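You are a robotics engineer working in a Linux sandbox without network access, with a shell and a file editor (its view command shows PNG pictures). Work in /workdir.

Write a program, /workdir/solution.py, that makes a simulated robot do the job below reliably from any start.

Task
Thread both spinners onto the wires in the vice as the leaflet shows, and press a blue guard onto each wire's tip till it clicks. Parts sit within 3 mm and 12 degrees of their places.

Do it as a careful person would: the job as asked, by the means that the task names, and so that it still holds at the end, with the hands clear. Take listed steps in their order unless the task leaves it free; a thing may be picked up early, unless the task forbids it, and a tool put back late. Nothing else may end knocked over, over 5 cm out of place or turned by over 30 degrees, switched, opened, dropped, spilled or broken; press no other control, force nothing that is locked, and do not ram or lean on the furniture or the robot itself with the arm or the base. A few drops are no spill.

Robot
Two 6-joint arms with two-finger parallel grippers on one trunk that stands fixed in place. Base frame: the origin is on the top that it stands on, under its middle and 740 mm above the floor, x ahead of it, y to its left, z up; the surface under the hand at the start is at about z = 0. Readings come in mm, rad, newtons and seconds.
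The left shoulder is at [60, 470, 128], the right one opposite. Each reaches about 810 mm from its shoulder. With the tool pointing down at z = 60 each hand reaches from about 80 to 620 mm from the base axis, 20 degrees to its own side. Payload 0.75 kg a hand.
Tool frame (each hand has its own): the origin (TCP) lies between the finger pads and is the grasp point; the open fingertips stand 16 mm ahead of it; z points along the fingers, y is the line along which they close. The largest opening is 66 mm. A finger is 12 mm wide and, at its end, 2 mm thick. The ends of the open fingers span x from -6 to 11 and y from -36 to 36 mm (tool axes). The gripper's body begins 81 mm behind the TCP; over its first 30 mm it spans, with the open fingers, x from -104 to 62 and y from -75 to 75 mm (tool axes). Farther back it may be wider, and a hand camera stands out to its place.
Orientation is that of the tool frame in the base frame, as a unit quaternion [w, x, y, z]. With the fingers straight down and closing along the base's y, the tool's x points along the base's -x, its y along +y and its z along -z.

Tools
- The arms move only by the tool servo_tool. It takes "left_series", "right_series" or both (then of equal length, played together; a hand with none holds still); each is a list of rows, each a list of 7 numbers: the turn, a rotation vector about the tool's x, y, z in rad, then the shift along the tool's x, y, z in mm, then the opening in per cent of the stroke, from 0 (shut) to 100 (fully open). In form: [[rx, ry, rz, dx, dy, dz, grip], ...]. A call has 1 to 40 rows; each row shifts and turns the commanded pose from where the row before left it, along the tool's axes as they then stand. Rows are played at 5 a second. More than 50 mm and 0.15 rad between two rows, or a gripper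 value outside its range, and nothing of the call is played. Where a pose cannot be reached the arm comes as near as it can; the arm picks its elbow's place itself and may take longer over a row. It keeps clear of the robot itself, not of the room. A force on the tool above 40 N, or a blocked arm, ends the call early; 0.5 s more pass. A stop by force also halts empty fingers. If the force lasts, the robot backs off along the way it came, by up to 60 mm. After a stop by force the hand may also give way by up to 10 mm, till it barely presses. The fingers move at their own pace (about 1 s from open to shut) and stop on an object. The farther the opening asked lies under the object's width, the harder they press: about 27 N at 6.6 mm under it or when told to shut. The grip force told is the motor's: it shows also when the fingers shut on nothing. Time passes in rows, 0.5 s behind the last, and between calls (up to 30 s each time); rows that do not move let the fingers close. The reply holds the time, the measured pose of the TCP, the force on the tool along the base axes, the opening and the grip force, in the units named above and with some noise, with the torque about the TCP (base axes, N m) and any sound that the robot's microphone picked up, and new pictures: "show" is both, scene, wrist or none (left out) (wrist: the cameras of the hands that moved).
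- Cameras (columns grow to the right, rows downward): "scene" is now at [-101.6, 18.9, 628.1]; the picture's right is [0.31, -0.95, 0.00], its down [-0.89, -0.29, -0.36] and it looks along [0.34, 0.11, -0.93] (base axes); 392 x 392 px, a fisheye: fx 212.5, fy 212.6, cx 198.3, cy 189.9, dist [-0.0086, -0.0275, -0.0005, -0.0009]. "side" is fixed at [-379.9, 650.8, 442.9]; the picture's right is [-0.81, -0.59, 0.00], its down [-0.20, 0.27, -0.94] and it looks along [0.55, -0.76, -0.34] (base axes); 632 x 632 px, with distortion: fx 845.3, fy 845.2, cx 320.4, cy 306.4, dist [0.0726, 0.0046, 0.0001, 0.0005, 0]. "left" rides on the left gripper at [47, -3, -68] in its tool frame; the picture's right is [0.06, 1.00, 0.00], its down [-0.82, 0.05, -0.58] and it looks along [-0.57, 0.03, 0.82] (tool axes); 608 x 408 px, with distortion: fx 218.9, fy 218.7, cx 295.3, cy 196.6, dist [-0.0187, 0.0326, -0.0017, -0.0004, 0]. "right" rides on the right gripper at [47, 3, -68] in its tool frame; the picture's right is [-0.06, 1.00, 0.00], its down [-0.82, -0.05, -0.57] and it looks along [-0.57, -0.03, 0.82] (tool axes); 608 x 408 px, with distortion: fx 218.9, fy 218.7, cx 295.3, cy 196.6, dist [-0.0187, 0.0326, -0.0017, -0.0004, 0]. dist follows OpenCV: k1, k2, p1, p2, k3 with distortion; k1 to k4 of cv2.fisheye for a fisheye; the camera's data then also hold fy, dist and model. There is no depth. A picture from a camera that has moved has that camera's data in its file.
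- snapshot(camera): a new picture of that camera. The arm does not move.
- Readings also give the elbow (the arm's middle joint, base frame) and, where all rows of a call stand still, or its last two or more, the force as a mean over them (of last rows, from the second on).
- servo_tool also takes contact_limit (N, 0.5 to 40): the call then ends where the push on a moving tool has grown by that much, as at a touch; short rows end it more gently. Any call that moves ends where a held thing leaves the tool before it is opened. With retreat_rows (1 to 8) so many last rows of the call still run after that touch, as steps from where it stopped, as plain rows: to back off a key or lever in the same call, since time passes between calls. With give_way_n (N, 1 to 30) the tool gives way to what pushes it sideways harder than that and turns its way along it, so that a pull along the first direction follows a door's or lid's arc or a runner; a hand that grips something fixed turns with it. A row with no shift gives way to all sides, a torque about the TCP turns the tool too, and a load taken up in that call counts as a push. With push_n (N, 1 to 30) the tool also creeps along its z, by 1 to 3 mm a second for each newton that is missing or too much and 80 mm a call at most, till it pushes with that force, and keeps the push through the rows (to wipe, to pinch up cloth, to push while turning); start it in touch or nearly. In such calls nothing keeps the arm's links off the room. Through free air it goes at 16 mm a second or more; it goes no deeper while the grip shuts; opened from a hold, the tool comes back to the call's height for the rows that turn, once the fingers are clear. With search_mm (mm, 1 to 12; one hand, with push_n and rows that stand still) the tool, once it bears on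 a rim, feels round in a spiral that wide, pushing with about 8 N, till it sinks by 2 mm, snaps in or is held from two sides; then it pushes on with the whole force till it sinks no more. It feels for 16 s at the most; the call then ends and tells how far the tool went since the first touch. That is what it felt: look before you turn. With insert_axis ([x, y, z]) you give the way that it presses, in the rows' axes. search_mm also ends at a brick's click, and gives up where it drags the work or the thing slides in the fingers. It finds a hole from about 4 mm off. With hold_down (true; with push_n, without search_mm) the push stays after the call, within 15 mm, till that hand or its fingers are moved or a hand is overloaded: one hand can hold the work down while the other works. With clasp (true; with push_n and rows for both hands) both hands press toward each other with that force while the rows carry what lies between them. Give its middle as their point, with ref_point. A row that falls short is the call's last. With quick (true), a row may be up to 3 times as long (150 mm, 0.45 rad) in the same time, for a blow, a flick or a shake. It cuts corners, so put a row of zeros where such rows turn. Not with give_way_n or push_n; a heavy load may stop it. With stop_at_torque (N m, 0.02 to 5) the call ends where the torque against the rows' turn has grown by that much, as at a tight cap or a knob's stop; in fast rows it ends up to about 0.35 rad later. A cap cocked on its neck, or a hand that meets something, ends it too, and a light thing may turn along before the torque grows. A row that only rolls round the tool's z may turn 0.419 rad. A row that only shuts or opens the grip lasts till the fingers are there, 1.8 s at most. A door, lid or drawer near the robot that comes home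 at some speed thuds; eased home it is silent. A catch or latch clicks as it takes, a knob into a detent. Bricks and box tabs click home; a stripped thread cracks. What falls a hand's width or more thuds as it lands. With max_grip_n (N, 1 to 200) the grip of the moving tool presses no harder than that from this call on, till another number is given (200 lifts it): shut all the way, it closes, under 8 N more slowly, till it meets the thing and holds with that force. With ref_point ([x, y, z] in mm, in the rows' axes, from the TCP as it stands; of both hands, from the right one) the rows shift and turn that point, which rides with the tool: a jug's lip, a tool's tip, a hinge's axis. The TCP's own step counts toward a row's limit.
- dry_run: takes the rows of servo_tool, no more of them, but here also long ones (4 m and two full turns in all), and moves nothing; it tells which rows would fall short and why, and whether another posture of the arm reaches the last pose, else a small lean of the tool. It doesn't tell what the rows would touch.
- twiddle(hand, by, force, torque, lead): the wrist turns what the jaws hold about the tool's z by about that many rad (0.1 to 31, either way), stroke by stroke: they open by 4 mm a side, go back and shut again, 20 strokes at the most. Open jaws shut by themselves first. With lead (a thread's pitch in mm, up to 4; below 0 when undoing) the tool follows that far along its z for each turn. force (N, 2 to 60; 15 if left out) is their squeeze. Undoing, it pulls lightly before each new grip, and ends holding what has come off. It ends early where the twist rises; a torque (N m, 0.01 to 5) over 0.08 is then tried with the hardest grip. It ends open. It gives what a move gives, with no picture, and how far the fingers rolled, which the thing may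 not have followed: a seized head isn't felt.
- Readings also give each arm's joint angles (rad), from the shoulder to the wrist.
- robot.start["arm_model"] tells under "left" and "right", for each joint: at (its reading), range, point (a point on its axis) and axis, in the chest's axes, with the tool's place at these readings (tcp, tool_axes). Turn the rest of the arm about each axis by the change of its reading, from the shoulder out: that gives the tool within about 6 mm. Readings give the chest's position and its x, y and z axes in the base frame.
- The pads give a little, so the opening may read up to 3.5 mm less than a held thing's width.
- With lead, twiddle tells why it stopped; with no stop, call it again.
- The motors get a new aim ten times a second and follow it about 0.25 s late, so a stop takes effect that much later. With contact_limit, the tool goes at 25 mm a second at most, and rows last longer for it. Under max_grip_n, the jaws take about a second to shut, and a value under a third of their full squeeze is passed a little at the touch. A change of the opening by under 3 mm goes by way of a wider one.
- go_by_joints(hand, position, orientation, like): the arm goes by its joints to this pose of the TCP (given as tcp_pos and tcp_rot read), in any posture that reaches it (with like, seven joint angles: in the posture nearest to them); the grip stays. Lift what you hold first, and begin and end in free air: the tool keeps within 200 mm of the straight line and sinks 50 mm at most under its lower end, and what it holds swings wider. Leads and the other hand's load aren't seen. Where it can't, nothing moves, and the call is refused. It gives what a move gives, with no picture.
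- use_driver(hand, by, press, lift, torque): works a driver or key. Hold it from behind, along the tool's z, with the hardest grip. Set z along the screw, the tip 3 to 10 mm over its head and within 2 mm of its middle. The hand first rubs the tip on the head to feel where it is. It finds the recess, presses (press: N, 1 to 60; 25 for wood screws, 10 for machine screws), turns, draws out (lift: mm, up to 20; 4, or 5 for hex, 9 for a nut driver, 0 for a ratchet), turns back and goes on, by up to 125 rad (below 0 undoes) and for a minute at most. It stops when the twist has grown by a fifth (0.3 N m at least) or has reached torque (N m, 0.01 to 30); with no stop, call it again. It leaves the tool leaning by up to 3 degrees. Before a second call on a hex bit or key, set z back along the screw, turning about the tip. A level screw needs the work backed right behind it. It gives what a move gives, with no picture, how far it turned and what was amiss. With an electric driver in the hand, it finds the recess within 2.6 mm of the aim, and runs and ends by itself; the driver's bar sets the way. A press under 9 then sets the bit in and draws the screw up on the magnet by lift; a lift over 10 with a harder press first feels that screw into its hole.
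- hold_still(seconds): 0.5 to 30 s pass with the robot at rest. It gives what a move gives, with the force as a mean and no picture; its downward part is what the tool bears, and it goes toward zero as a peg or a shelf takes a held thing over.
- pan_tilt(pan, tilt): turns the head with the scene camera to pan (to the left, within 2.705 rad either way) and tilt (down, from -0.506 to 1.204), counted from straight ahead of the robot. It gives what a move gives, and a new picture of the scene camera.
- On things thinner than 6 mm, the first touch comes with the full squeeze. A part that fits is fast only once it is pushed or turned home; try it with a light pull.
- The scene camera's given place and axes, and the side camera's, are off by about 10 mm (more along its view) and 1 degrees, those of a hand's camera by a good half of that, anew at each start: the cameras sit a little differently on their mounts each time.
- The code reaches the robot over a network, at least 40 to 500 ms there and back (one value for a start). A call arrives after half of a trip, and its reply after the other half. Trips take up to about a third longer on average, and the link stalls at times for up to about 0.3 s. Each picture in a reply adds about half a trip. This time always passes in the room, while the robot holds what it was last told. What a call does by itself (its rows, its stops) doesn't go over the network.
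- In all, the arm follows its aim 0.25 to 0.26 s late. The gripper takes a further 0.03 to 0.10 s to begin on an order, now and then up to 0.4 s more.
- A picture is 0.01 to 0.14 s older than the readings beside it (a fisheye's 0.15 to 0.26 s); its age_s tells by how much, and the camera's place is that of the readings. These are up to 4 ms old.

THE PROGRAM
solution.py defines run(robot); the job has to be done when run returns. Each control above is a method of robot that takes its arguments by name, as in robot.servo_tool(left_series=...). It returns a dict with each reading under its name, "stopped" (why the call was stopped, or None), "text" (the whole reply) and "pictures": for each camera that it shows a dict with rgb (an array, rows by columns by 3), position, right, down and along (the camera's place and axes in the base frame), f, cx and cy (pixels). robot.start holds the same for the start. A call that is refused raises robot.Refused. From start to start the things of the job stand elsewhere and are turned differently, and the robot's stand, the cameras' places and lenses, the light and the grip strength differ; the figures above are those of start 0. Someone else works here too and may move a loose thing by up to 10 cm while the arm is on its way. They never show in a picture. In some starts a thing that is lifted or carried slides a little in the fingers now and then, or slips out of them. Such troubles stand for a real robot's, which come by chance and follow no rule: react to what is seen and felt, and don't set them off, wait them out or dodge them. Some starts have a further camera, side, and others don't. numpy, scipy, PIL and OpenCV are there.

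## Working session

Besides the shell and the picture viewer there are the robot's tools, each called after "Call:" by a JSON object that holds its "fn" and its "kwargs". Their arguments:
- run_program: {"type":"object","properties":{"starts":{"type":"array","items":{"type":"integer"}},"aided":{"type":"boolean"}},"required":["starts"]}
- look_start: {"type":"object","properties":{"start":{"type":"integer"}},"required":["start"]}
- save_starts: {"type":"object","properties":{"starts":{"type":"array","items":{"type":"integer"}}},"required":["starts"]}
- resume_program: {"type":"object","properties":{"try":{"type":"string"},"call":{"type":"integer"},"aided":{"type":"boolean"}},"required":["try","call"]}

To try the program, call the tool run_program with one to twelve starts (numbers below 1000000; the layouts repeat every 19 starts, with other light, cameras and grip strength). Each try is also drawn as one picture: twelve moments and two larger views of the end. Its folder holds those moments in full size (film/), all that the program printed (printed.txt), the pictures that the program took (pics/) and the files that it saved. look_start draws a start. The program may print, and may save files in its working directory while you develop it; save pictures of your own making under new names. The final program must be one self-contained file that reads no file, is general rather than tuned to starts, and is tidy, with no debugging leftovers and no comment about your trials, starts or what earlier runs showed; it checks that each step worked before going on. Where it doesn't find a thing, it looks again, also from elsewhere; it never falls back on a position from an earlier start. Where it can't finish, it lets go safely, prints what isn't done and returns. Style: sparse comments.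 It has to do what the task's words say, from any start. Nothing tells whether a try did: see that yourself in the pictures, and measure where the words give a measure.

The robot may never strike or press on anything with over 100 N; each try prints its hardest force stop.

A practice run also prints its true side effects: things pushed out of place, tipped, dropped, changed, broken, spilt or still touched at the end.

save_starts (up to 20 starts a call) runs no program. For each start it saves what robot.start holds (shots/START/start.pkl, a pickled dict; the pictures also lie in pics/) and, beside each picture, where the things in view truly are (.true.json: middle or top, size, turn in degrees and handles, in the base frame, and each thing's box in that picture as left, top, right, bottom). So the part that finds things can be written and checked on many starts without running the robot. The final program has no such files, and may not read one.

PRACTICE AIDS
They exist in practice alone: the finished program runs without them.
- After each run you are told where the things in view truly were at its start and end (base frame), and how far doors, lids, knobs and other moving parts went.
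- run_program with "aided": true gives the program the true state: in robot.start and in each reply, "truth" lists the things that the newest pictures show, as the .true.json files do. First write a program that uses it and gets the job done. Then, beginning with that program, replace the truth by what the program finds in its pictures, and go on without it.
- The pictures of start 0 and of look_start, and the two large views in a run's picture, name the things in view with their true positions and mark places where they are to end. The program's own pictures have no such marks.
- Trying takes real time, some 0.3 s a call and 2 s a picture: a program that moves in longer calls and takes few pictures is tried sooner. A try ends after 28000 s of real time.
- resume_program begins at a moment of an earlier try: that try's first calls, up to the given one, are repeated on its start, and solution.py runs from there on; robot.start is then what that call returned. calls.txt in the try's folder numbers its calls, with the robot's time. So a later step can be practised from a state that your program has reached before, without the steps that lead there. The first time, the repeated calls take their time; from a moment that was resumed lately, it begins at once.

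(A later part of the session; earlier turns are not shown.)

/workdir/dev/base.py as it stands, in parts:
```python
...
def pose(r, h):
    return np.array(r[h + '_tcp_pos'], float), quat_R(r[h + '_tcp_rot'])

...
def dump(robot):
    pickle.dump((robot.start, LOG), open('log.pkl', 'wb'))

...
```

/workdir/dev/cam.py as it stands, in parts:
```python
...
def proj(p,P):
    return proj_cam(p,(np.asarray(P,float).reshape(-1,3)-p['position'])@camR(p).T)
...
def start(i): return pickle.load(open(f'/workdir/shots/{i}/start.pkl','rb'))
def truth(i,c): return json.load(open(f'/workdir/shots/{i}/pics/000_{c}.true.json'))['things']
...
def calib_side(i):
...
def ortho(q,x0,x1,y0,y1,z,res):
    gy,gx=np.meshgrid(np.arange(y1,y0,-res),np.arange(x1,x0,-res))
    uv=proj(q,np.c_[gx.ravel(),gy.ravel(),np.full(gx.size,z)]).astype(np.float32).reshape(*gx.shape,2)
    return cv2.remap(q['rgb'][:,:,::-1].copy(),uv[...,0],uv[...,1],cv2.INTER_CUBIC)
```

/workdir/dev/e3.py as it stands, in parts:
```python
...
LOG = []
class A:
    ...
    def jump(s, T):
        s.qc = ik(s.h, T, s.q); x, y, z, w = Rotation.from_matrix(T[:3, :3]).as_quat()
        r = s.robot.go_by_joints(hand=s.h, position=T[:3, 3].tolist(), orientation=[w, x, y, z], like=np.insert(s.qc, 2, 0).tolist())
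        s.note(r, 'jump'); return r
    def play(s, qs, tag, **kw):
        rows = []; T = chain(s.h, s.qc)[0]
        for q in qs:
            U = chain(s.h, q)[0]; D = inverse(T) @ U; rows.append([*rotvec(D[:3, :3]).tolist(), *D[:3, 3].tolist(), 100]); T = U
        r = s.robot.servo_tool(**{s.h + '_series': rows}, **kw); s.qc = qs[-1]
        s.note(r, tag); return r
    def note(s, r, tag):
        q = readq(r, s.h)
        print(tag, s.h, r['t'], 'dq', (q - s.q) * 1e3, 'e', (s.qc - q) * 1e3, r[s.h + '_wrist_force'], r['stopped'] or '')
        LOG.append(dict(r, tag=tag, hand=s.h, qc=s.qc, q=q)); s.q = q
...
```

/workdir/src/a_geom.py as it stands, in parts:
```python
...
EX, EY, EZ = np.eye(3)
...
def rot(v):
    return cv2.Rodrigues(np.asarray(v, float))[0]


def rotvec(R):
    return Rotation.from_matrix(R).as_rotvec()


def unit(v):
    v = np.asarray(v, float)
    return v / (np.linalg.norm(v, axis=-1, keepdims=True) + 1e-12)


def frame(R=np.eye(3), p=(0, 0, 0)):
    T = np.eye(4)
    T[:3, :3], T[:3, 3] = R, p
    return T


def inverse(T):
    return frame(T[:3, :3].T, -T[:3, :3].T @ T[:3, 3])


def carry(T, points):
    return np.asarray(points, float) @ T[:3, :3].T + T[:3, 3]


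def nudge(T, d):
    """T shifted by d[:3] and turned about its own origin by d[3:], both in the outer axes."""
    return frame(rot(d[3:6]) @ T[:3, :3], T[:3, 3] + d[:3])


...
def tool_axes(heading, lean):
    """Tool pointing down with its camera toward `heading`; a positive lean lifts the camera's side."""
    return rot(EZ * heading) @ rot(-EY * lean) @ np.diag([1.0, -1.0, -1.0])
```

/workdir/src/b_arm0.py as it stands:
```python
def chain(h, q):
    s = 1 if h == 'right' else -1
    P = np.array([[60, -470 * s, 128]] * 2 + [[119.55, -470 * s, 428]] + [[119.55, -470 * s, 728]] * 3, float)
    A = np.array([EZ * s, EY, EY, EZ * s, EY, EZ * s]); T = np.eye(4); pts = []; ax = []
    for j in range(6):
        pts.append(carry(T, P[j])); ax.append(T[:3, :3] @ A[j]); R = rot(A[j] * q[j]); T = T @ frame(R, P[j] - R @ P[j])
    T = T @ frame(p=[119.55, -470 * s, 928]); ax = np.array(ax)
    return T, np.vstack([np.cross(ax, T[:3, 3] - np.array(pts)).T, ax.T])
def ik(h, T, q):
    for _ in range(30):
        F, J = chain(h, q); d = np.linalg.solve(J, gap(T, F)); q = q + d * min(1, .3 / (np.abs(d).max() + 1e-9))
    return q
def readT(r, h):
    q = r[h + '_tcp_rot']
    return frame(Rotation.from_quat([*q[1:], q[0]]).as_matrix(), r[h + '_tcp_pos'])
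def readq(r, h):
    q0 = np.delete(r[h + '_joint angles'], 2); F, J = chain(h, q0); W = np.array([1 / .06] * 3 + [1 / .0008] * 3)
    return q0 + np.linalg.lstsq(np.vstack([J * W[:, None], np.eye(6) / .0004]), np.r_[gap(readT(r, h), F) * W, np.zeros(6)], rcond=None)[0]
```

```bash
cd /workdir; ls runs; f=$(ls -d runs/*start1 | tail -1); cut -c1-130 $f/printed.txt | tr -s ' ' | grep -v '^k3[78]\|^k-3[78]' | sed 's/ right//; s/ left//' | head -64
```

```text
002_start1
003_start1
004_start1
005_start1
005_start20
jump 1.6 dq [-174.6 -618. 640.6 -0. -28. -170.9] e [ -2.9 -15.9 0.1 0.2 -0.2 -0.3] [2.3, -3.6, 2.6] 
jump 3.2 dq [ 636.3 325.8 -467.5 1.2 145.1 632.9] e [ 0.1 -5.5 -21.7 -1.2 2.8 10. ] [-1.7, -7.2, -3.7] 
k30 4.2 dq [ 17.9 22.3 -29.9 26.4 30.7 35. ] e [ 0.2 -6.8 -21.7 2.3 2.1 5. ] [-1.9, -8.1, -4.1] 
k35 5.3 dq [ 1.3 3.8 -7.1 1.5 1.9 3.9] e [ 1.9 -7.1 -19.6 5.8 5.2 6.1] [-0.2, -6.8, -2.6] 
k39 8.4 dq [ 0.4 0.6 -1. 1.1 0.5 0.1] e [ 2.1 -9.5 -14.5 6.7 0.5 8.7] [-0.3, -3.5, -1.0] 
k40 9.5 dq [ 2.1 1.8 -3.3 0.7 3.1 3.7] e [ 0.6 -10.5 -12.2 7. -1.5 6. ] [-2.3, -8.4, -4.0] 
k40 10.5 dq [ 0.2 0.5 -1.3 0.2 0.1 0. ] e [ 0.4 -11. -10.9 6.8 -1.7 5.9] [-1.1, -8.5, -4.6] 
k20 11.6 dq [ -7. -0.1 5.9 -8.5 -14.2 -9. ] e [ -4.7 -24.9 3.3 -4.6 -7.5 -5. ] [1.0, 6.1, 3.3] 
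k-30 12.6 dq [-28.6 -26.9 47.3 -50.8 -48.6 -45.1] e [ -6.1 -33. 5.9 -3.8 -8.9 -9.9] [2.7, 9.5, 3.9] 
k-35 13.7 dq [-2.1 -4.3 9.1 -4.2 -7.4 -8.9] e [ -7.1 -32.2 1.8 -4.6 -6.5 -6. ] [1.8, 10.3, 3.1] 
k-39 16.8 dq [-3.2 -0.1 -0.4 -0.1 -0.2 -2.2] e [ -3.4 -33. 4.6 -3.7 -10.6 -5.1] [-0.4, 4.8, 0.7] 
k-40 17.9 dq [ 0.4 -10.2 18. -6.3 -17.4 -0. ] e [ -4.3 -23.5 -12.4 1.6 5.9 -6. ] [2.3, 8.1, 2.1] 
k-40 18.9 dq [-0. -0.1 0.2 -0. 0.2 -0. ] e [ -4.3 -23.4 -12.5 1.6 5.7 -6. ] [1.7, 7.0, 2.3] 
k0 19.9 dq [ 17.2 9.2 -28.7 39.9 41.8 26.2] e [ 2.5 -4.6 -23.8 1.8 3.8 7.8] [-2.0, -7.9, -4.8] 
k30 21.0 dq [ 15.2 20.8 12.8 -22.7 -27.1 29.6] e [ 5.3 -4.5 -6.6 -5.5 1. 8.2] [0.4, 0.8, 2.2] 
k35 22.0 dq [ 4.5 4.9 2.6 -9. -4.4 10.3] e [ 3.8 -5.8 -4.2 -1.5 0.4 2.9] [0.7, 0.8, 1.6] 
k39 25.2 dq [ 0.1 -0.2 1.4 0. -0.5 0. ] e [ 5.7 -4.5 -5.5 -5.7 1.6 6.8] [0.1, 1.2, 2.4] 
k40 26.2 dq [ 0. 0.1 2.2 0. -2.8 0. ] e [ 6.2 -3.8 -6.6 -6.7 3.5 7.8] [0.6, 1.2, 2.6] 
k40 27.3 dq [ 0. -0.1 1.2 -0. -0.7 0. ] e [ 6.2 -3.7 -7.9 -6.7 4.2 7.7] [0.9, 1.5, 2.0] 
k20 28.3 dq [-2.2 1.1 -8.7 12.1 22.7 -9. ] e [ -3.6 -18.8 -19.2 1.2 1.5 -3.3] [-1.1, -4.6, -2.5] 
k-30 29.4 dq [-34.9 -23.7 -58.9 47. 54.6 -50.1] e [ 1.4 -30.1 -10.3 4.2 -3.1 -3.2] [-0.7, -0.8, -3.9] 
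k-35 30.4 dq [-0.2 -1. -4.3 7.1 5.1 -5.3] e [ -1.4 -32.6 -11.1 2.1 -3.2 -2.9] [0.1, 1.9, -2.3] 
k-39 33.5 dq [-0.1 -0.2 -0.6 -0. 1.5 -0. ] e [ -3.7 -31.3 -13.7 5.9 -0.6 -6.9] [0.5, 3.2, -1.5] 
k-40 34.6 dq [-1. -4. -0.6 8.5 -0.7 -5.8] e [ -3.3 -27.9 -14.1 -1.6 1.1 -2.1] [1.2, 5.1, 0.8] 
k-40 35.6 dq [-0.1 -0.9 0.6 0.1 -2. -0.8] e [ -3.2 -27. -14.7 -1.7 3.1 -1.2] [1.7, 4.9, 1.0] 
k0 36.7 dq [ 16. 4.6 28.3 -36.3 -35.1 30.8] e [ 4.8 -3.6 -2.9 -5.4 -1.8 8. ] [0.0, 1.2, 3.2] 
jump 39.0 dq [-387.9 -682. 1335.6 -0.7 -646.2 -387.8] e [ -2.6 -15.2 1.4 -4.7 -2.1 0.5] [1.6, 3.8, 1.0] 
k30 40.1 dq [14.2 6.8 -9.5 18.2 24.2 32.1] e [ 1.2 -1. -19.1 7.1 3.8 -1.6] [-2.1, -2.6, -0.9] 
k35 41.1 dq [ 0.1 5.1 -5.8 11.9 6.3 -0.2] e [ 4.1 -2.7 -18.2 0.2 2.5 3.6] [-2.2, -2.4, -1.4] 
k39 44.2 dq [-0.1 1.2 -2.2 0.4 3.9 0.4] e [ 6.3 -3. -18.8 2.1 2.1 7.7] [-1.8, -4.8, -1.7] 
k40 45.3 dq [-0. 0.6 -0.8 -0.1 0.3 -0. ] e [ 6.9 -2.9 -19. 3.2 2.8 8.7] [-1.2, -3.5, -0.7] 
k40 46.3 dq [ 0.1 1. -0.9 0.1 0.1 0. ] e [ 6.8 -3.9 -18.1 3.1 2.7 8.7] [-1.0, -3.8, -0.3] 
k20 47.4 dq [ -1.9 -5. 2.3 -16. -16.2 -5. ] e [ -3.3 -12.9 -0.4 -0.9 -1.1 -6.2] [1.9, 4.4, 0.4] 
k-30 48.4 dq [-27.9 -33.8 47. -52. -48.3 -48.9] e [ -5.4 -14.1 2.6 1.1 -2.8 -7.3] [2.5, 3.4, -0.6] 
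k-35 49.5 dq [-3.5 -2.2 7.1 -4.4 -8.1 -9.1] e [ -4.9 -15.4 0.4 0.5 0.3 -3.3] [1.9, 3.9, 1.0] 
k-39 52.6 dq [-0.1 0.1 0.2 -0.1 -0. -0. ] e [ -5. -15.7 0.9 -3.7 -3.3 -5.6] [1.5, 3.1, 2.0] 
k-40 53.7 dq [-5.3 -0.2 1. -0.2 -2.2 -5. ] e [ -0.3 -16.2 0.9 -4.5 -2.1 -1.6] [1.6, 4.3, 0.6] 
k-40 54.7 dq [-0.9 -1. 0.9 0.5 -0.1 -0.2] e [ 0.6 -15.2 -0. -4.9 -2. -1.4] [1.5, 3.9, 0.6] 
k0 55.8 dq [ 16. 15.7 -23.4 35.5 36.6 28.3] e [ 8.6 -2.9 -16.6 -0.5 1.4 10.4] [-2.1, -3.9, -0.8] 
k30 56.8 dq [ 22.4 24.4 9.9 -27.9 -26.5 37.9] e [ 4.2 -6.4 3.5 -2.5 -2.1 2.4] [1.7, 0.9, 2.8] 
k35 57.8 dq [ 1.7 1.2 7.9 -0.2 -7.6 2. ] e [ 5.5 -4.1 0.6 -7.3 0.5 5.4] [0.4, 1.1, 3.0] 
k39 61.0 dq [ 0.9 -0. 0.9 -0.6 -0.4 0.3] e [ 5. -3.2 1.6 -1.8 -3.2 4.3] [0.6, 0.1, 1.3] 
k40 62.0 dq [ 0.9 0.5 2.7 0.5 -4.1 1.8] e [ 4.7 -3.1 -0.1 -3.4 -0.1 3.6] [1.3, -0.2, 2.4] 
k40 63.1 dq [0. 0. 0.3 0. 0.1 0. ] e [ 4.6 -3.1 -0.4 -3.4 -0.2 3.6] [0.4, 0.5, 2.2] 
k20 64.1 dq [-2.6 -4.2 -2.5 12.9 18.9 -8.6] e [ -4.8 -12.9 -17.9 3.7 1. -7.8] [-0.5, -0.6, -3.2] 
k-30 65.2 dq [-31.6 -34.6 -54.4 52.9 56.5 -55.4] e [ -3.2 -13.3 -13.5 0.7 -5.5 -2.4] [-1.8, 1.3, -2.0] 
k-35 66.2 dq [-2.7 -2.1 -2.1 2. 2.1 -1.9] e [ -3.5 -14.7 -16.4 3.7 -2.6 -5.5] [-0.5, 0.2, -2.9] 
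k-39 69.3 dq [-0.2 -1.5 -0.8 -0.3 1.6 -0. ] e [ -1.6 -12.8 -16.1 1.4 -1.1 -2.6] [0.3, 0.3, -3.5] 
k-40 70.4 dq [-0. 0. -1. 0. 1.9 0. ] e [ -2.1 -13.6 -16.2 2.4 -1.9 -3.6] [-0.3, -1.5, -3.9] 
k-40 71.4 dq [ 0.8 0.3 -0.8 0.3 0.3 0.1] e [ -2.9 -13.8 -15.4 2. -2.2 -3.7] [0.2, -1.1, -3.6] 
k0 72.5 dq [ 14.2 17.2 22.9 -29. -38. 27.5] e [ 6.9 -3.1 1.8 -8.9 -4.2 8.8] [1.8, -0.4, 3.5] 
jump 74.4 dq [ 609.7 820.4 -930.8 96.7 -308.8 -949.7] e [ -0.2 -11.8 -12.7 4.7 -11. -9.2] [-3.2, 9.8, -4.4] 
t: 74.4
left_tcp_pos: [170.2, -87.7, 237.5]
left_tcp_rot: [0.144, 0.688, 0.696, -0.148]
left_wrist_force: [-3.2, 9.8, -4.4]
left_moment: [0.01, 0.01, 0.08]
left_width: 66.1
left_finger_force: 0.0
left_joint angles: [1.342, 0.497, 0.0, 0.881, 0.096, 1.36, -0.22]
left_elbow: [104.0, 279.7, 363.7]
right_tcp_pos: [199.5, -280.6, 99.4]
right_tcp_rot: [-0.005, 0.001, 1.0, -0.001]
right_wrist_force: [1.9, 0.2, 1.9]
```

```bash
cd /workdir
python3 - <<'EOF'
s=open('/workdir/dev/e3.py').read()
s=s[:s.index('def run')].replace("        print(tag,","        (tag,")
open('/workdir/dev/ebase.py','w').write(s)
EOF
cat > dev/e4.py <<'EOF'
def run(robot):
    L, R = A(robot, 'left'), A(robot, 'right')
    rng = np.random.default_rng(0)
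    L.jump(frame(tool_axes(np.pi, 0), [250, 300, 260]))
    for a, T in ((R, frame(tool_axes(np.pi, 0), [170, -20, 240])),):
        a.jump(T)
        at = lambda d: ik(a.h, nudge(T, np.r_[d, 0, 0, 0]), a.qc)
        for name, path in (('fast', [20, 20, 10, 0]), ('slow', [20, 20, 16, 12, 8, 4, 0]), ('ease', [20, 20, 13, 8, 4, 2, 1, 0]), ('small', [12, 12, 0])):
            for k in range(8):
                d = np.array([k * .5 * (k > 3), 0, -1.5 * k * (k > 3)])
                a.play([at(d + [0, 0, z]) for z in path], f'A {name} {k}')
        for name, path in (('diag', [20, 20, 10, 0]),):
            for k in range(8):
                d = np.array([k * .5 * (k > 3), 0, -1.5 * k * (k > 3)])
                a.play([at(d + [z * .5, 0, z]) for z in path], f'A {name} {k}')
        a.jump(T)
        c = np.array([0, -18, -9, 0, -1, 0]) * 1e-3
        for js in ([3, 4], [0]):
            for amp in (8, 11, 14, 18, 24):
                for k in range(6):
                    sg = np.zeros(6); sg[js] = rng.choice([-1, 1], len(js))
                    a.play([a.q + c + sg * amp * 1e-3, a.q + c], f'P {js} {amp} {sg[js]}')
        for amp in (15, 25):
            for k in range(14):
                d = np.zeros(6); d[[3, 4]] = rng.uniform(-4, 4, 2) * 1e-3
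                sg = np.array([0, 0, 0, 1, 1, 0])
                a.play([a.q + c - sg * amp * 1e-3, a.q + c + d + sg * 3e-3], f'W {amp} {d[3:5] * 1e3}')
    pickle.dump((robot.start, LOG), open('log.pkl', 'wb'))
EOF
cat src/a_geom.py src/b_arm0.py dev/ebase.py dev/e4.py > solution.py
```

```text
(no output)
```

Call:
{"fn": "run_program", "kwargs": {"starts": [1]}}

```text
start 1: the program ran to its end; ended at 170 s after 131 calls; force stops 0; side effects: none; picture: runs/006_start1/film.png
truly, at the start (base frame, mm): red sleeve middle [362.0, -34.0, 9.0], turned 34.0 degrees; black bead middle [243.0, 149.0, 22.0], turned -90.0 degrees; brass spinner body middle [94.0, -185.0, 13.0], turned 148.0 degrees; yellow bead middle [295.0, 89.0, 22.0], turned -90.0 degrees; brass bell weight middle [345.0, -243.0, 7.0], turned 166.0 degrees; red bead middle [191.0, 149.0, 22.0], turned -90.0 degrees; silver twin blade middle [145.0, -207.0, 15.0], turned 34.0 degrees; red bead middle [295.0, 209.0, 22.0], turned -90.0 degrees; green sleeve middle [396.0, -130.0, 9.0], turned 96.0 degrees; white bead middle [243.0, 89.0, 22.0], turned -90.0 degrees; silver spinner body middle [153.0, -259.0, 19.0], turned 54.0 degrees; orange bead middle [295.0, 149.0, 22.0], turned -90.0 degrees; yellow bead middle [191.0, 89.0, 22.0], turned -90.0 degrees; brass twin blade middle [142.0, -325.0, 15.0], turned 152.0 degrees; black bead middle [243.0, 209.0, 22.0], turned -90.0 degrees; blue tip guard middle [290.0, -158.0, 17.0], turned 85.0 degrees
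truly, at the end (base frame, mm): red sleeve middle [362.0, -34.0, 9.0], turned 34.0 degrees; black bead middle [243.0, 149.0, 22.0], turned -90.0 degrees; brass spinner body middle [94.0, -185.0, 13.0], turned 148.0 degrees; yellow bead middle [295.0, 89.0, 22.0], turned -90.0 degrees; brass bell weight middle [345.0, -243.0, 7.0], turned 166.0 degrees; red bead middle [191.0, 149.0, 22.0], turned -90.0 degrees; silver twin blade middle [145.0, -207.0, 15.0], turned 34.0 degrees; red bead middle [295.0, 209.0, 22.0], turned -90.0 degrees; green sleeve middle [396.0, -130.0, 9.0], turned 96.0 degrees; white bead middle [243.0, 89.0, 22.0], turned -90.0 degrees; silver spinner body middle [153.0, -259.0, 19.0], turned 54.0 degrees; orange bead middle [295.0, 149.0, 22.0], turned -90.0 degrees; yellow bead middle [191.0, 89.0, 22.0], turned -90.0 degrees; brass twin blade middle [142.0, -325.0, 15.0], turned 152.0 degrees; black bead middle [243.0, 209.0, 22.0], turned -90.0 degrees; blue tip guard middle [290.0, -158.0, 17.0], turned 85.0 degrees
```

```bash
cd /workdir; cat > /tmp/t.py <<'EOF'
import pickle,glob
exec(open('src/a_geom.py').read()); exec(open('src/b_arm0.py').read())
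np.set_printoptions(suppress=True,precision=1,linewidth=200)
s,L=pickle.load(open(sorted(glob.glob('runs/*/log.pkl'))[-1],'rb'))
out={}
for p,r in zip(L,L[1:]):
    t=r['tag'].split()
    if t[0]=='A': out.setdefault(t[1],[]).append(str((readT(r,'right')[:3,3]-chain('right',r['qc'])[0][:3,3])))
    if t[0]=='P':
        js=[3,4] if '3,' in r['tag'] else [0]; sg=np.array(r['tag'].split('[')[-1][:-1].split(),float)
        out.setdefault(r['tag'].rsplit('[',1)[0],[]).append(str((r['q']-p['q'])[js]*sg*1e3)+'/%.1f'%(np.abs(np.delete(r['q']-p['q'],js)).max()*1e3))
    if t[0]=='W':
        d=np.array(r['tag'].split('[')[-1][:-1].split(),float); out.setdefault(t[0]+t[1],[]).append(str((r['q']-p['q'])[3:5]*1e3-d))
for k,v in out.items(): print(k,' '.join(v))
EOF
python3 /tmp/t.py | tr -s ' '
```

```text
fast [ 0.1 2.2 -10.9] [ 0.3 2.1 -13.2] [ 0.3 2. -13.7] [ 0.4 2.4 -12.7] [ -1.7 2. -14.7] [ -1.1 2.7 -12.5] [ -0.8 2.4 -13.6] [ -1.2 2.5 -11.8]
slow [ 1.2 2.4 -13.2] [ 1.2 2.5 -13.9] [ 1. 2.4 -13.3] [ 1.2 2.9 -13.5] [ -1.1 3. -14.8] [ -1.3 2. -14.9] [ -1.6 2.3 -12.9] [ -1.6 2.6 -11.3]
ease [ 2. 2.3 -12.9] [ 1.8 2.2 -11.9] [ 1.7 2.1 -13.2] [ 1.6 2. -12.4] [ -0.4 2.2 -14.8] [ -0.9 2.6 -14. ] [ -0.8 2.7 -13.9] [ -1. 2.5 -14.3]
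small [ 2.4 1.5 -11.3] [ 2.3 1.8 -12. ] [ 2.1 1.1 -12.8] [ 2. 1.2 -11.6] [ 0. 1.6 -13.2] [ -0.3 1.8 -13.5] [ -0.8 2. -12.3] [ -1.4 1.7 -14.3]
diag [ 2.5 1. -15.5] [ 3.2 1.5 -15. ] [ 2.4 2.2 -14.6] [ 2.3 2.6 -15.1] [ 2.4 2.9 -14.1] [ 2.4 1.5 -14.7] [ 2.8 1.9 -15.2] [ 2.6 1.8 -14. ]
P [3, 4] 8 [2.8 1.5]/1.4 [2.1 3.5]/0.5 [0.4 3.1]/0.3 [1.6 7. ]/0.2 [0.1 1.4]/0.5 [4. 0.7]/0.4
P [3, 4] 11 [ 3.3 -2.3]/0.3 [3.3 6.9]/0.2 [0.3 3.7]/0.1 [3.1 3.8]/0.5 [ 0.1 -0. ]/0.2 [5.7 4.4]/0.6
P [3, 4] 14 [3.6 0.4]/4.5 [4.1 3.4]/0.3 [ 3.2 -7.5]/1.9 [4.7 8. ]/1.2 [ 0.1 -4.1]/0.4 [ 0.1 -1.1]/0.6
P [3, 4] 18 [0.9 7.4]/0.3 [3.8 3. ]/0.4 [2. 8.6]/2.3 [3. 9.4]/1.5 [-0.1 1.5]/0.4 [2.6 4.8]/0.6
P [3, 4] 24 [4.7 0.2]/0.4 [1.5 8. ]/0.3 [4.8 2.6]/0.2 [ 3.4 -2.2]/0.5 [7. 5.]/1.4 [1.6 7.4]/1.6
P [0] 8 [-0.3]/1.9 [0.6]/1.5 [-0.]/2.3 [0.2]/0.1 [0.]/1.5 [0.1]/2.6
P [0] 11 [1.9]/3.4 [0.7]/0.8 [0.4]/2.1 [-0.1]/2.0 [3.1]/3.2 [1.9]/1.0
P [0] 14 [5.6]/2.1 [6.2]/2.2 [4.5]/3.5 [1.9]/2.4 [5.3]/1.1 [5.3]/2.2
P [0] 18 [5.9]/2.0 [5.3]/1.8 [7.1]/1.9 [3.1]/3.3 [5.6]/1.5 [4.]/0.5
P [0] 24 [7.]/1.1 [8.7]/1.9 [4.3]/3.1 [5.6]/3.4 [4.9]/2.9 [6.5]/5.7
W15 [ 2.1 -2.7] [4. 0.2] [-3.6 0.4] [-3.9 -3.1] [ 2.7 -5.6] [ 0.8 -4.5] [ 2.2 -4.6] [ 1.9 -3.5] [ 1. -4.4] [-2.7 -4.8] [-3.1 -3.8] [-1.9 -0.3] [-0.2 -2.7] [ 2.4 -0.2]
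W25 [-2.3 -2. ] [-0.7 2.9] [-4.5 -0.2] [-2. 3.2] [0.5 4.7] [-0.2 6.3] [-1.7 1.9] [1. 1.6] [-3.6 3.3] [-3.6 3.8] [-1.1 -2.3] [-3.3 8. ] [-2. 5.7] [-1.8 2.2]
```

```bash
cd /workdir
python3 -c "
import sys; sys.path.insert(0,'dev')
from cam import *
out=[]
for i in (6,9,12,13,14,2):
    q=calib_side(i); X0=[t['centre'][0] for t in truth(i,'side') if t['name']=='white bead'][0]-23
    o=ortho(q,X0-250,X0+400,-51-520,-51+520,0,1.5)
    for x in range(-200,401,100):
        cv2.line(o,(0,int((400-x)/1.5)),(2000,int((400-x)/1.5)),(0,255,255)); cv2.putText(o,str(x),(4,int((400-x)/1.5)+12),0,.4,(255,255,255))
    for y in range(-500,501,100):
        cv2.line(o,(int((520-y)/1.5),0),(int((520-y)/1.5),900),(0,255,255)); cv2.putText(o,str(y),(int((520-y)/1.5)+2,420),0,.35,(255,255,255))
    cv2.putText(o,str(i),(300,400),0,.8,(0,255,0),2)
    out.append(o)
cv2.imwrite('v/a.png',np.vstack([np.hstack(out[k:k+2]) for k in (0,2,4)]))
"
```

```text
(no output)
```

View /workdir/v/a.png

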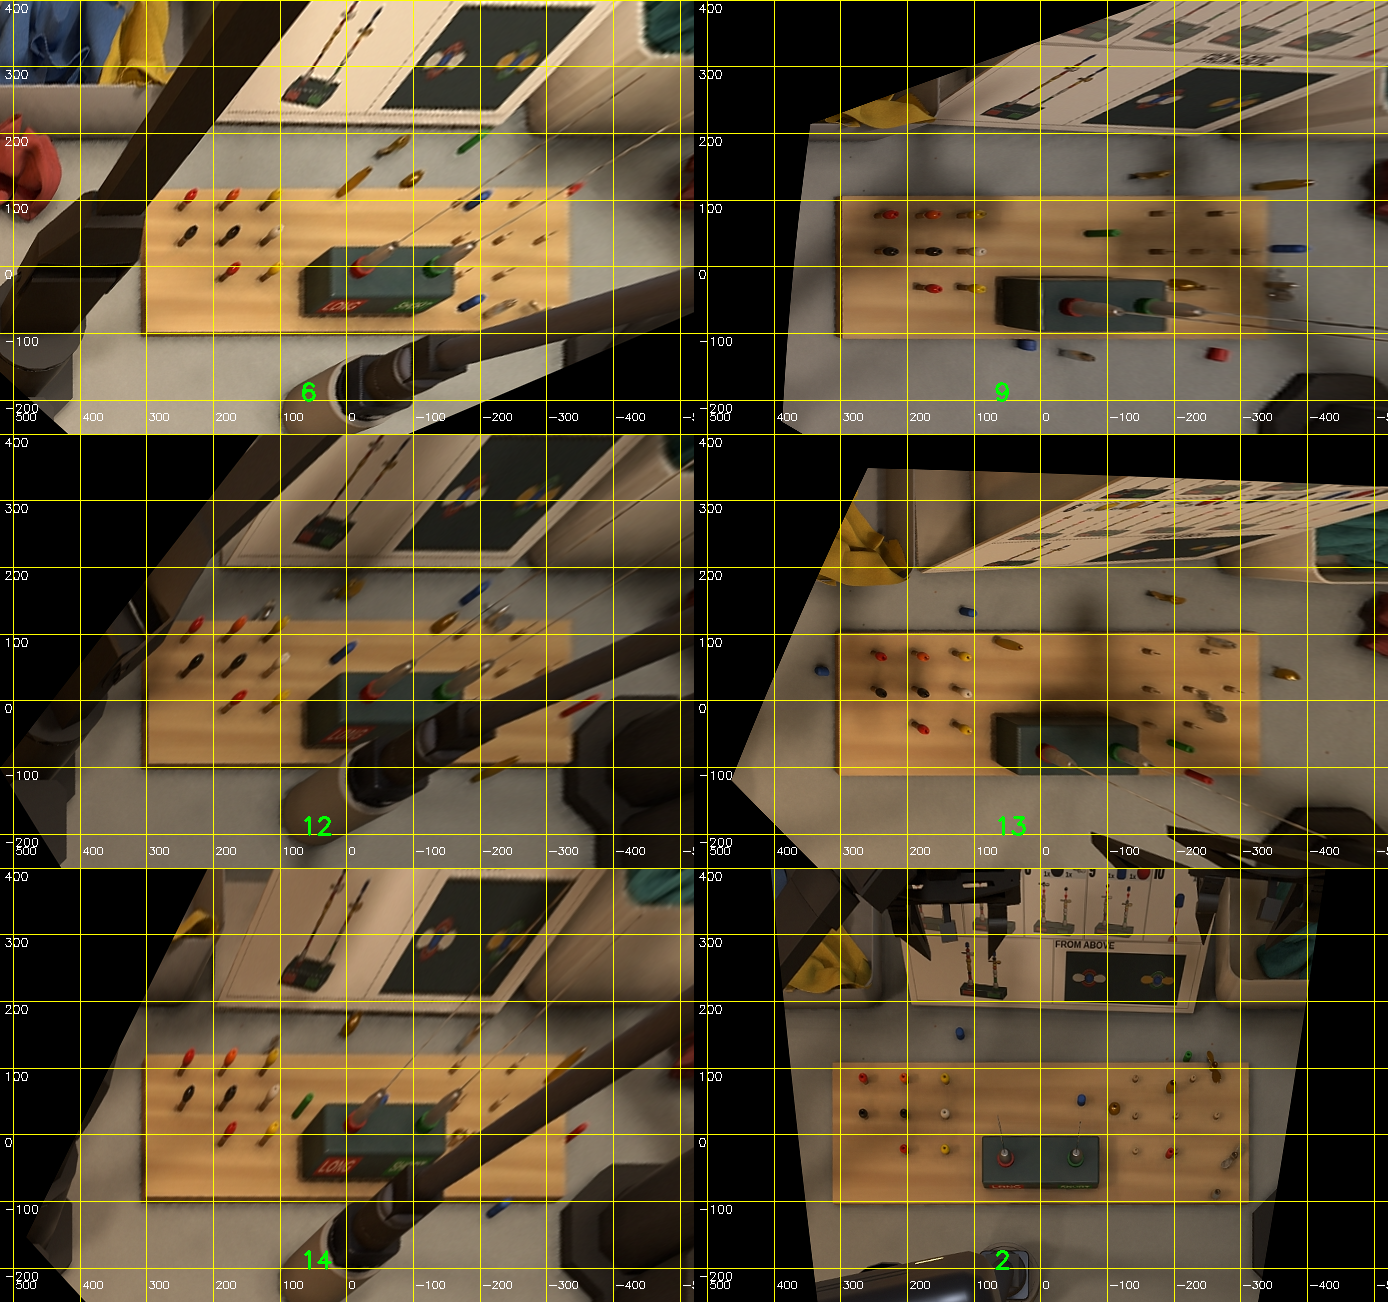

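```bash
cd /workdir; python3 -c "
import sys; sys.path.insert(0,'dev')
from cam import *
from base import pose
def plane(q,o,a,b,ra,rb,res,step=20):
    A,B=np.meshgrid(np.arange(*ra,res),np.arange(*rb,res))
    uv=proj(q,o+A.reshape(-1,1)*a+B.reshape(-1,1)*b).astype(np.float32).reshape(*A.shape,2)
    im=cv2.remap(q['rgb'][:,:,::-1].copy(),uv[...,0],uv[...,1],cv2.INTER_CUBIC)
    im=(255*(im/255.)**.6).astype(np.uint8)
    for x in range(-400,401,step):
        i=int((x-ra[0])/res); j=int((x-rb[0])/res)
        if 0<=i<im.shape[1]: im[::4,i]=(0,255,255); cv2.putText(im,str(x),(i+1,10),0,.33,(255,255,255))
        if 0<=j<im.shape[0]: im[j,::4]=(0,255,255); cv2.putText(im,str(x),(1,j-1),0,.33,(255,255,255))
    return im
out=[]
for i,h,ax in ((9,'left',0),(10,'left',0),(5,'right',1)):
    q=calib_side(i); p,R=pose(start(i),h)
    out.append(plane(q,p,R[:,ax],R[:,2],(-130,110),(-230,30),.5))
o2=[]
for i in (9,13,10):
    q=calib_side(i); X0=[t['centre'][0] for t in truth(i,'side') if t['name']=='white bead'][0]-23
    o2.append(plane(q,np.array([X0,-51+195,0]),np.array([1,0,0]),np.array([0,0,-1]),(100,400) if i!=10 else (-400,-100),(-260,20),.625,40))
cv2.imwrite('v/a.png',np.vstack([np.hstack(out),np.hstack(o2)]))
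"
```

```text
(no output)
```

View /workdir/v/a.png

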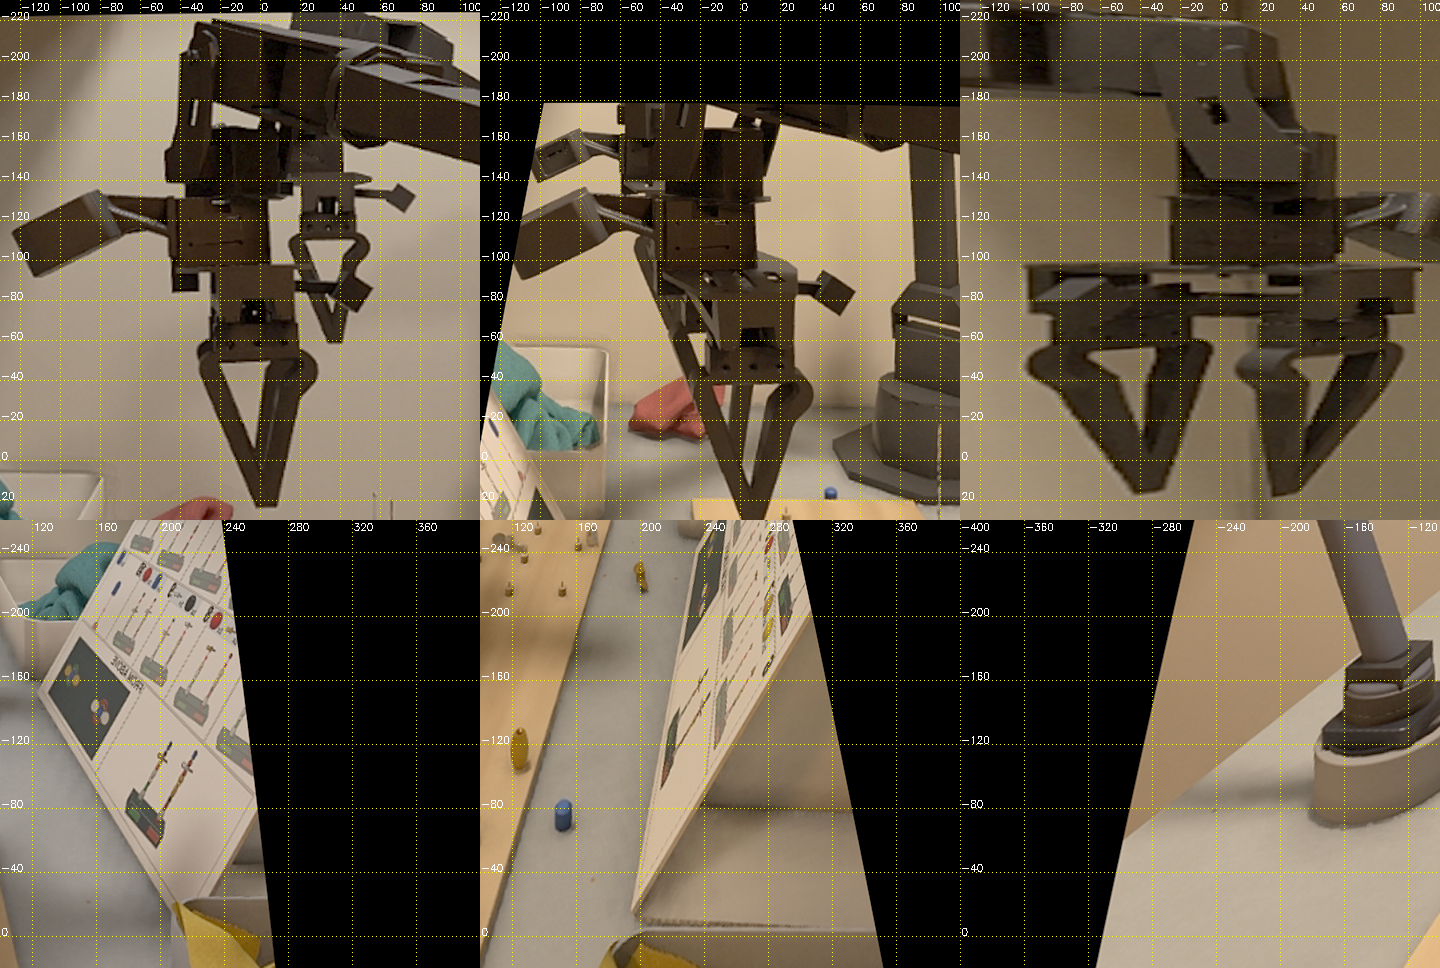

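```bash
cd /workdir
rm src/b_arm0.py.bak 2>/dev/null; mv src/b_arm0.py dev/arm0.py
cat > src/b_view.py <<'EOF'


class View:
    """A picture with its lens and the camera's pose T in the kit's frame."""

    def __init__(self, picture, T):
        self.rgb = np.ascontiguousarray(picture['rgb'])
        self.size = np.array(self.rgb.shape[1::-1])
        self.f = np.array([picture['f'], picture.get('fy', picture['f'])])
        self.c = np.array([picture['cx'], picture['cy']])
        self.dist = np.array(picture.get('dist', np.zeros(5)), float)
        self.fisheye = picture.get('model') == 'fisheye'
        self.T = T
        self.fingers = np.zeros(self.rgb.shape[:2], bool)
        self.log = np.log(cv2.GaussianBlur(self.rgb.astype(np.float32), (0, 0), 0.5) + 10)

    @property
    def eye(self):
        return self.T[:3, 3]

    def project(self, points, T=None):
        T = self.T if T is None else T
        P = (np.asarray(points, float) - T[:3, 3]) @ T[:3, :3]
        k = self.dist
        if self.fisheye:
            r = np.hypot(P[..., 0], P[..., 1]) + 1e-9
            a = np.arctan2(r, P[..., 2])
            return P[..., :2] * (a * np.polyval([*k[3::-1], 1], a * a) / r)[..., None] * self.f + self.c
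        z = np.maximum(P[..., 2], 1e-3)
        x, y = np.clip(P[..., 0] / z, -3, 3), np.clip(P[..., 1] / z, -3, 3)
        r2 = x * x + y * y
        g = 1 + r2 * (k[0] + r2 * (k[1] + r2 * k[4]))
        return np.stack([x * g + 2 * k[2] * x * y + k[3] * (r2 + 2 * x * x),
                         y * g + 2 * k[3] * x * y + k[2] * (r2 + 2 * y * y)], -1) * self.f + self.c

    def rays(self, pixels):
        K = np.array([[self.f[0], 0, self.c[0]], [0, self.f[1], self.c[1]], [0, 0, 1]])
        uv = np.asarray(pixels, float).reshape(-1, 1, 2)
        if self.fisheye:
            n = cv2.fisheye.undistortPoints(uv, K, self.dist)
        else:
            n = cv2.undistortPointsIter(uv, K, self.dist, None, None, (cv2.TERM_CRITERIA_COUNT, 20, 0))
        return unit(np.c_[n[:, 0], np.ones(len(n))]) @ self.T[:3, :3].T

    def on_level(self, pixels, z):
        d = self.rays(pixels)
        return self.eye + d * ((z - self.eye[2]) / np.minimum(d[:, 2], -1e-3))[:, None]

    def shows(self, pixels, margin=3):
        uv = np.asarray(pixels)
        inside = np.all((uv >= margin) & (uv <= self.size - 1 - margin), -1)
        i = np.clip(np.round(uv), 0, self.size - 1).astype(int)
        return inside & ~self.fingers[i[..., 1], i[..., 0]]


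def sample(image, pixels):
    uv = np.asarray(pixels, np.float32)
    flat = uv.reshape(-1, uv.shape[-2], 2) if uv.ndim > 2 else uv[None]
    out = cv2.remap(image, flat, None, cv2.INTER_LINEAR, borderMode=cv2.BORDER_REPLICATE)
    return out.reshape(uv.shape[:-1] + image.shape[2:])


def camera_frame(picture):
    axes = np.array([picture['right'], picture['down'], picture['along']], float).T
    return frame(Rotation.from_matrix(axes).as_matrix(), picture['position'])
EOF
cat > dev/collect.py <<'EOF'
import pickle
LOG = []
def spheres(width):
    out = []
    for s in (-1, 1):
        for z, x, y, r in ((10, 0, 3, 6), (0, 0, 5, 9), (-15, 0, 10, 14), (-32, 0, 15, 20), (-50, 0, 20, 27), (-72, 0, 20, 24)):
            out.append([x, s * (width / 2 + y), z, r])
        out.append([0, s * 62, -90, 22])
    out += [[0, 0, -92, 24], [0, 28, -90, 22], [0, -28, -90, 22], [-8, 0, -118, 38], [-85, 0, -113, 32], [-50, 0, -118, 22], [52, 0, -80, 17], [0, 0, -160, 40], [0, 0, -200, 40]]
    return np.array(out, float)
def clear(h, q, kit, parts):
    T = chain(h, q)[0]; S = spheres(66); P = carry(T, S[:, :3]); r = S[:, 3]
    s = 1 if h == 'right' else -1
    sh = np.array([60, -470 * s, 128]); el = sh + rot(EZ * s * q[0]) @ rot(EY * q[1]) @ np.array([59.55, 0, 300]); wr = carry(T, [0, 0, -200])
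    P = np.vstack([P, np.linspace(el, wr, 7)]); r = np.r_[r, [35] * 7]
    K = P - [*kit, 0]
    def box(lo, hi): return np.linalg.norm(K - np.clip(K, lo, hi), axis=1)
    d = [P[:, 2] - 9, box([-85, -85, 0], [-15, 85, 36]), box([-55, 45, 0], [-45, 55, 191]), box([-55, -55, 0], [-45, -45, 172]),
         box([185, -600, 0], [500, -220, 100]), box([185, 190, 0], [500, 600, 80]), np.maximum((185 - K[:, 0]) * .866 + K[:, 2] * .5, K[:, 2] - 260),
         np.maximum(np.hypot(P[:, 0], P[:, 1]) - 45, P[:, 2] - 90), np.hypot(P[:, 0] + .2 * P[:, 2], P[:, 1]) - 25,
         np.maximum(np.hypot(P[:, 0] - 60, np.abs(P[:, 1]) - 470) - 75, P[:, 2] - 170)]
    for p in parts: d.append(np.linalg.norm(P - p, axis=1) - 14)
    return (np.min(d, 0) - r).min()
def seed(h, T):
    s = 1 if h == 'right' else -1
    w = carry(T, [0, 0, -200]) - [60, -470 * s, 128]; D = np.linalg.norm(w)
    if D > 595 or D < 200: return None
    az = np.arctan2(w[1], w[0]); L1 = np.hypot(59.55, 300); a0 = np.arctan2(59.55, 300)
    e = np.pi - np.arccos((L1 ** 2 + 300 ** 2 - D * D) / (2 * L1 * 300))
    q2 = np.arctan2(np.hypot(*w[:2]), w[2]) - np.arccos((L1 ** 2 + D * D - 300 ** 2) / (2 * L1 * D)) - a0; q3 = e + a0
    a, b, c = Rotation.from_matrix((rot(EZ * az) @ rot(EY * (q2 + q3))).T @ T[:3, :3]).as_euler('ZYZ')
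    q = np.array([s * az, q2, q3, s * a, b, s * c])
    return q if abs(q[3]) < 1.9 and abs(q[5]) < 2.9 and .3 < q[4] < 2.15 and q[1] < 1.2 and q[2] < 3.0 else None
def run(robot):
    rng = np.random.default_rng(int(abs(robot.start['left_tcp_pos'][0] * 1000)))
    things = robot.start['truth']
    X0 = [t['centre'][0] for t in things if t['name'] == 'white bead'][0]; kit = [X0 - 23, -51]
    parts = [np.array(t['centre'], float) for t in things]
    qc = {h: readq(robot.start, h) for h in ('left', 'right')}
    def jump(h, q):
        T = chain(h, q)[0]; x, y, z, w = Rotation.from_matrix(T[:3, :3]).as_quat()
        r = robot.go_by_joints(hand=h, position=T[:3, 3].tolist(), orientation=[w, x, y, z], like=np.insert(q, 2, 0).tolist()); qc[h] = q
    def path(qs):
        out = [qs[0]]
        for a, b in zip(qs, qs[1:]):
            n = max(1, int(np.ceil(max(np.abs(b - a).sum() / .14, np.abs(b - a)[:3].sum() / .07))))
            out += list(np.linspace(a, b, n + 1)[1:])
        return out
    def play(h, qs, tag, grip=100, show='wrist'):
        Ts = [chain(h, q)[0] for q in qs]; rows = []
        for a, b in zip(Ts, Ts[1:]):
            D = inverse(a) @ b; rows.append([*rotvec(D[:3, :3]).tolist(), *D[:3, 3].tolist(), grip])
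        rows.append([0] * 6 + [grip])
        while rows:
            r = robot.servo_tool(**{h + '_series': rows[:40]}, **({'show': show} if len(rows) <= 40 and show else {})); rows = rows[40:]
        qc[h] = qs[-1]; LOG.append(dict(r, tag=tag, hand=h, qc=qs[-1], qprev=qs[-2]))
        if r['stopped']: print(r['stopped'])
    home = {h: seed(h, frame(tool_axes(np.pi, 0), [230, s * 330, 260])) for h, s in (('left', 1), ('right', -1))}
    for h in home: jump(h, home[h])
    LOG.append(dict(robot.pan_tilt(pan=0, tilt=1.15), tag='head', hand=None))
    for h, s in (('right', -1), ('left', 1)):
        def up(T):
            for z in (260, 230, 200, 170, 140):
                q = seed(h, frame(T[:3, :3], [T[0, 3], T[1, 3], max(z, T[2, 3])]))
                if q is not None: return q
        def visit(T, tag, margin=12, grip=100):
            q = seed(h, T)
            if q is None or clear(h, q, kit, parts) < margin: return False
            a, b = up(chain(h, qc[h])[0]), up(T)
            for via in ([], [b], [a], [a, b], [a, home[h], b]):
                if any(v is None for v in via): continue
                qs = path([qc[h], *via, q])
                if min(clear(h, x, kit, parts) for x in qs) >= margin:
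                    play(h, qs, tag, grip); return True
            return False
        play(h, [home[h], home[h]], 'home')
        for g in (0, 50): play(h, [home[h]] * 4, 'grip', grip=g)
        for y in (310, 220, 130, 30):
            for x in (-70, 70):
                visit(frame(tool_axes(np.pi, 0), [kit[0] + x * (1 if y in (310, 130) else -1), kit[1] + s * y, 230]), 'survey', grip=0)
        n = 0
        for k in range(300):
            if n < 10 and visit(frame(tool_axes(rng.uniform(-np.pi, np.pi), rng.uniform(-1.2, .3)), [kit[0] + rng.uniform(-120, 80), kit[1] + s * rng.uniform(-70, 250), rng.uniform(120, 250)]), 'random', 20): n += 1
        mine = [t for t in things if s * (t['centre'][1] + 10) > 0]
        mine = [t for t in mine if 'bead' not in t['name']] + [t for t in mine if 'bead' in t['name']][:3]
        for t in sorted(mine, key=lambda t: t['centre'][1]):
            for z, lean in ((85, 0), (52, 0)):
                for k in range(30):
                    if visit(frame(tool_axes(rng.uniform(-np.pi, np.pi), lean), np.array(t['centre']) + [0, 0, z]), 'part ' + t['name']): break
        visit(chain(h, home[h])[0], 'home')
    pickle.dump((robot.start, LOG), open('log.pkl', 'wb'))
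EOF
cat src/a_geom.py dev/arm0.py dev/collect.py > solution.py
```

```text
(no output)
```

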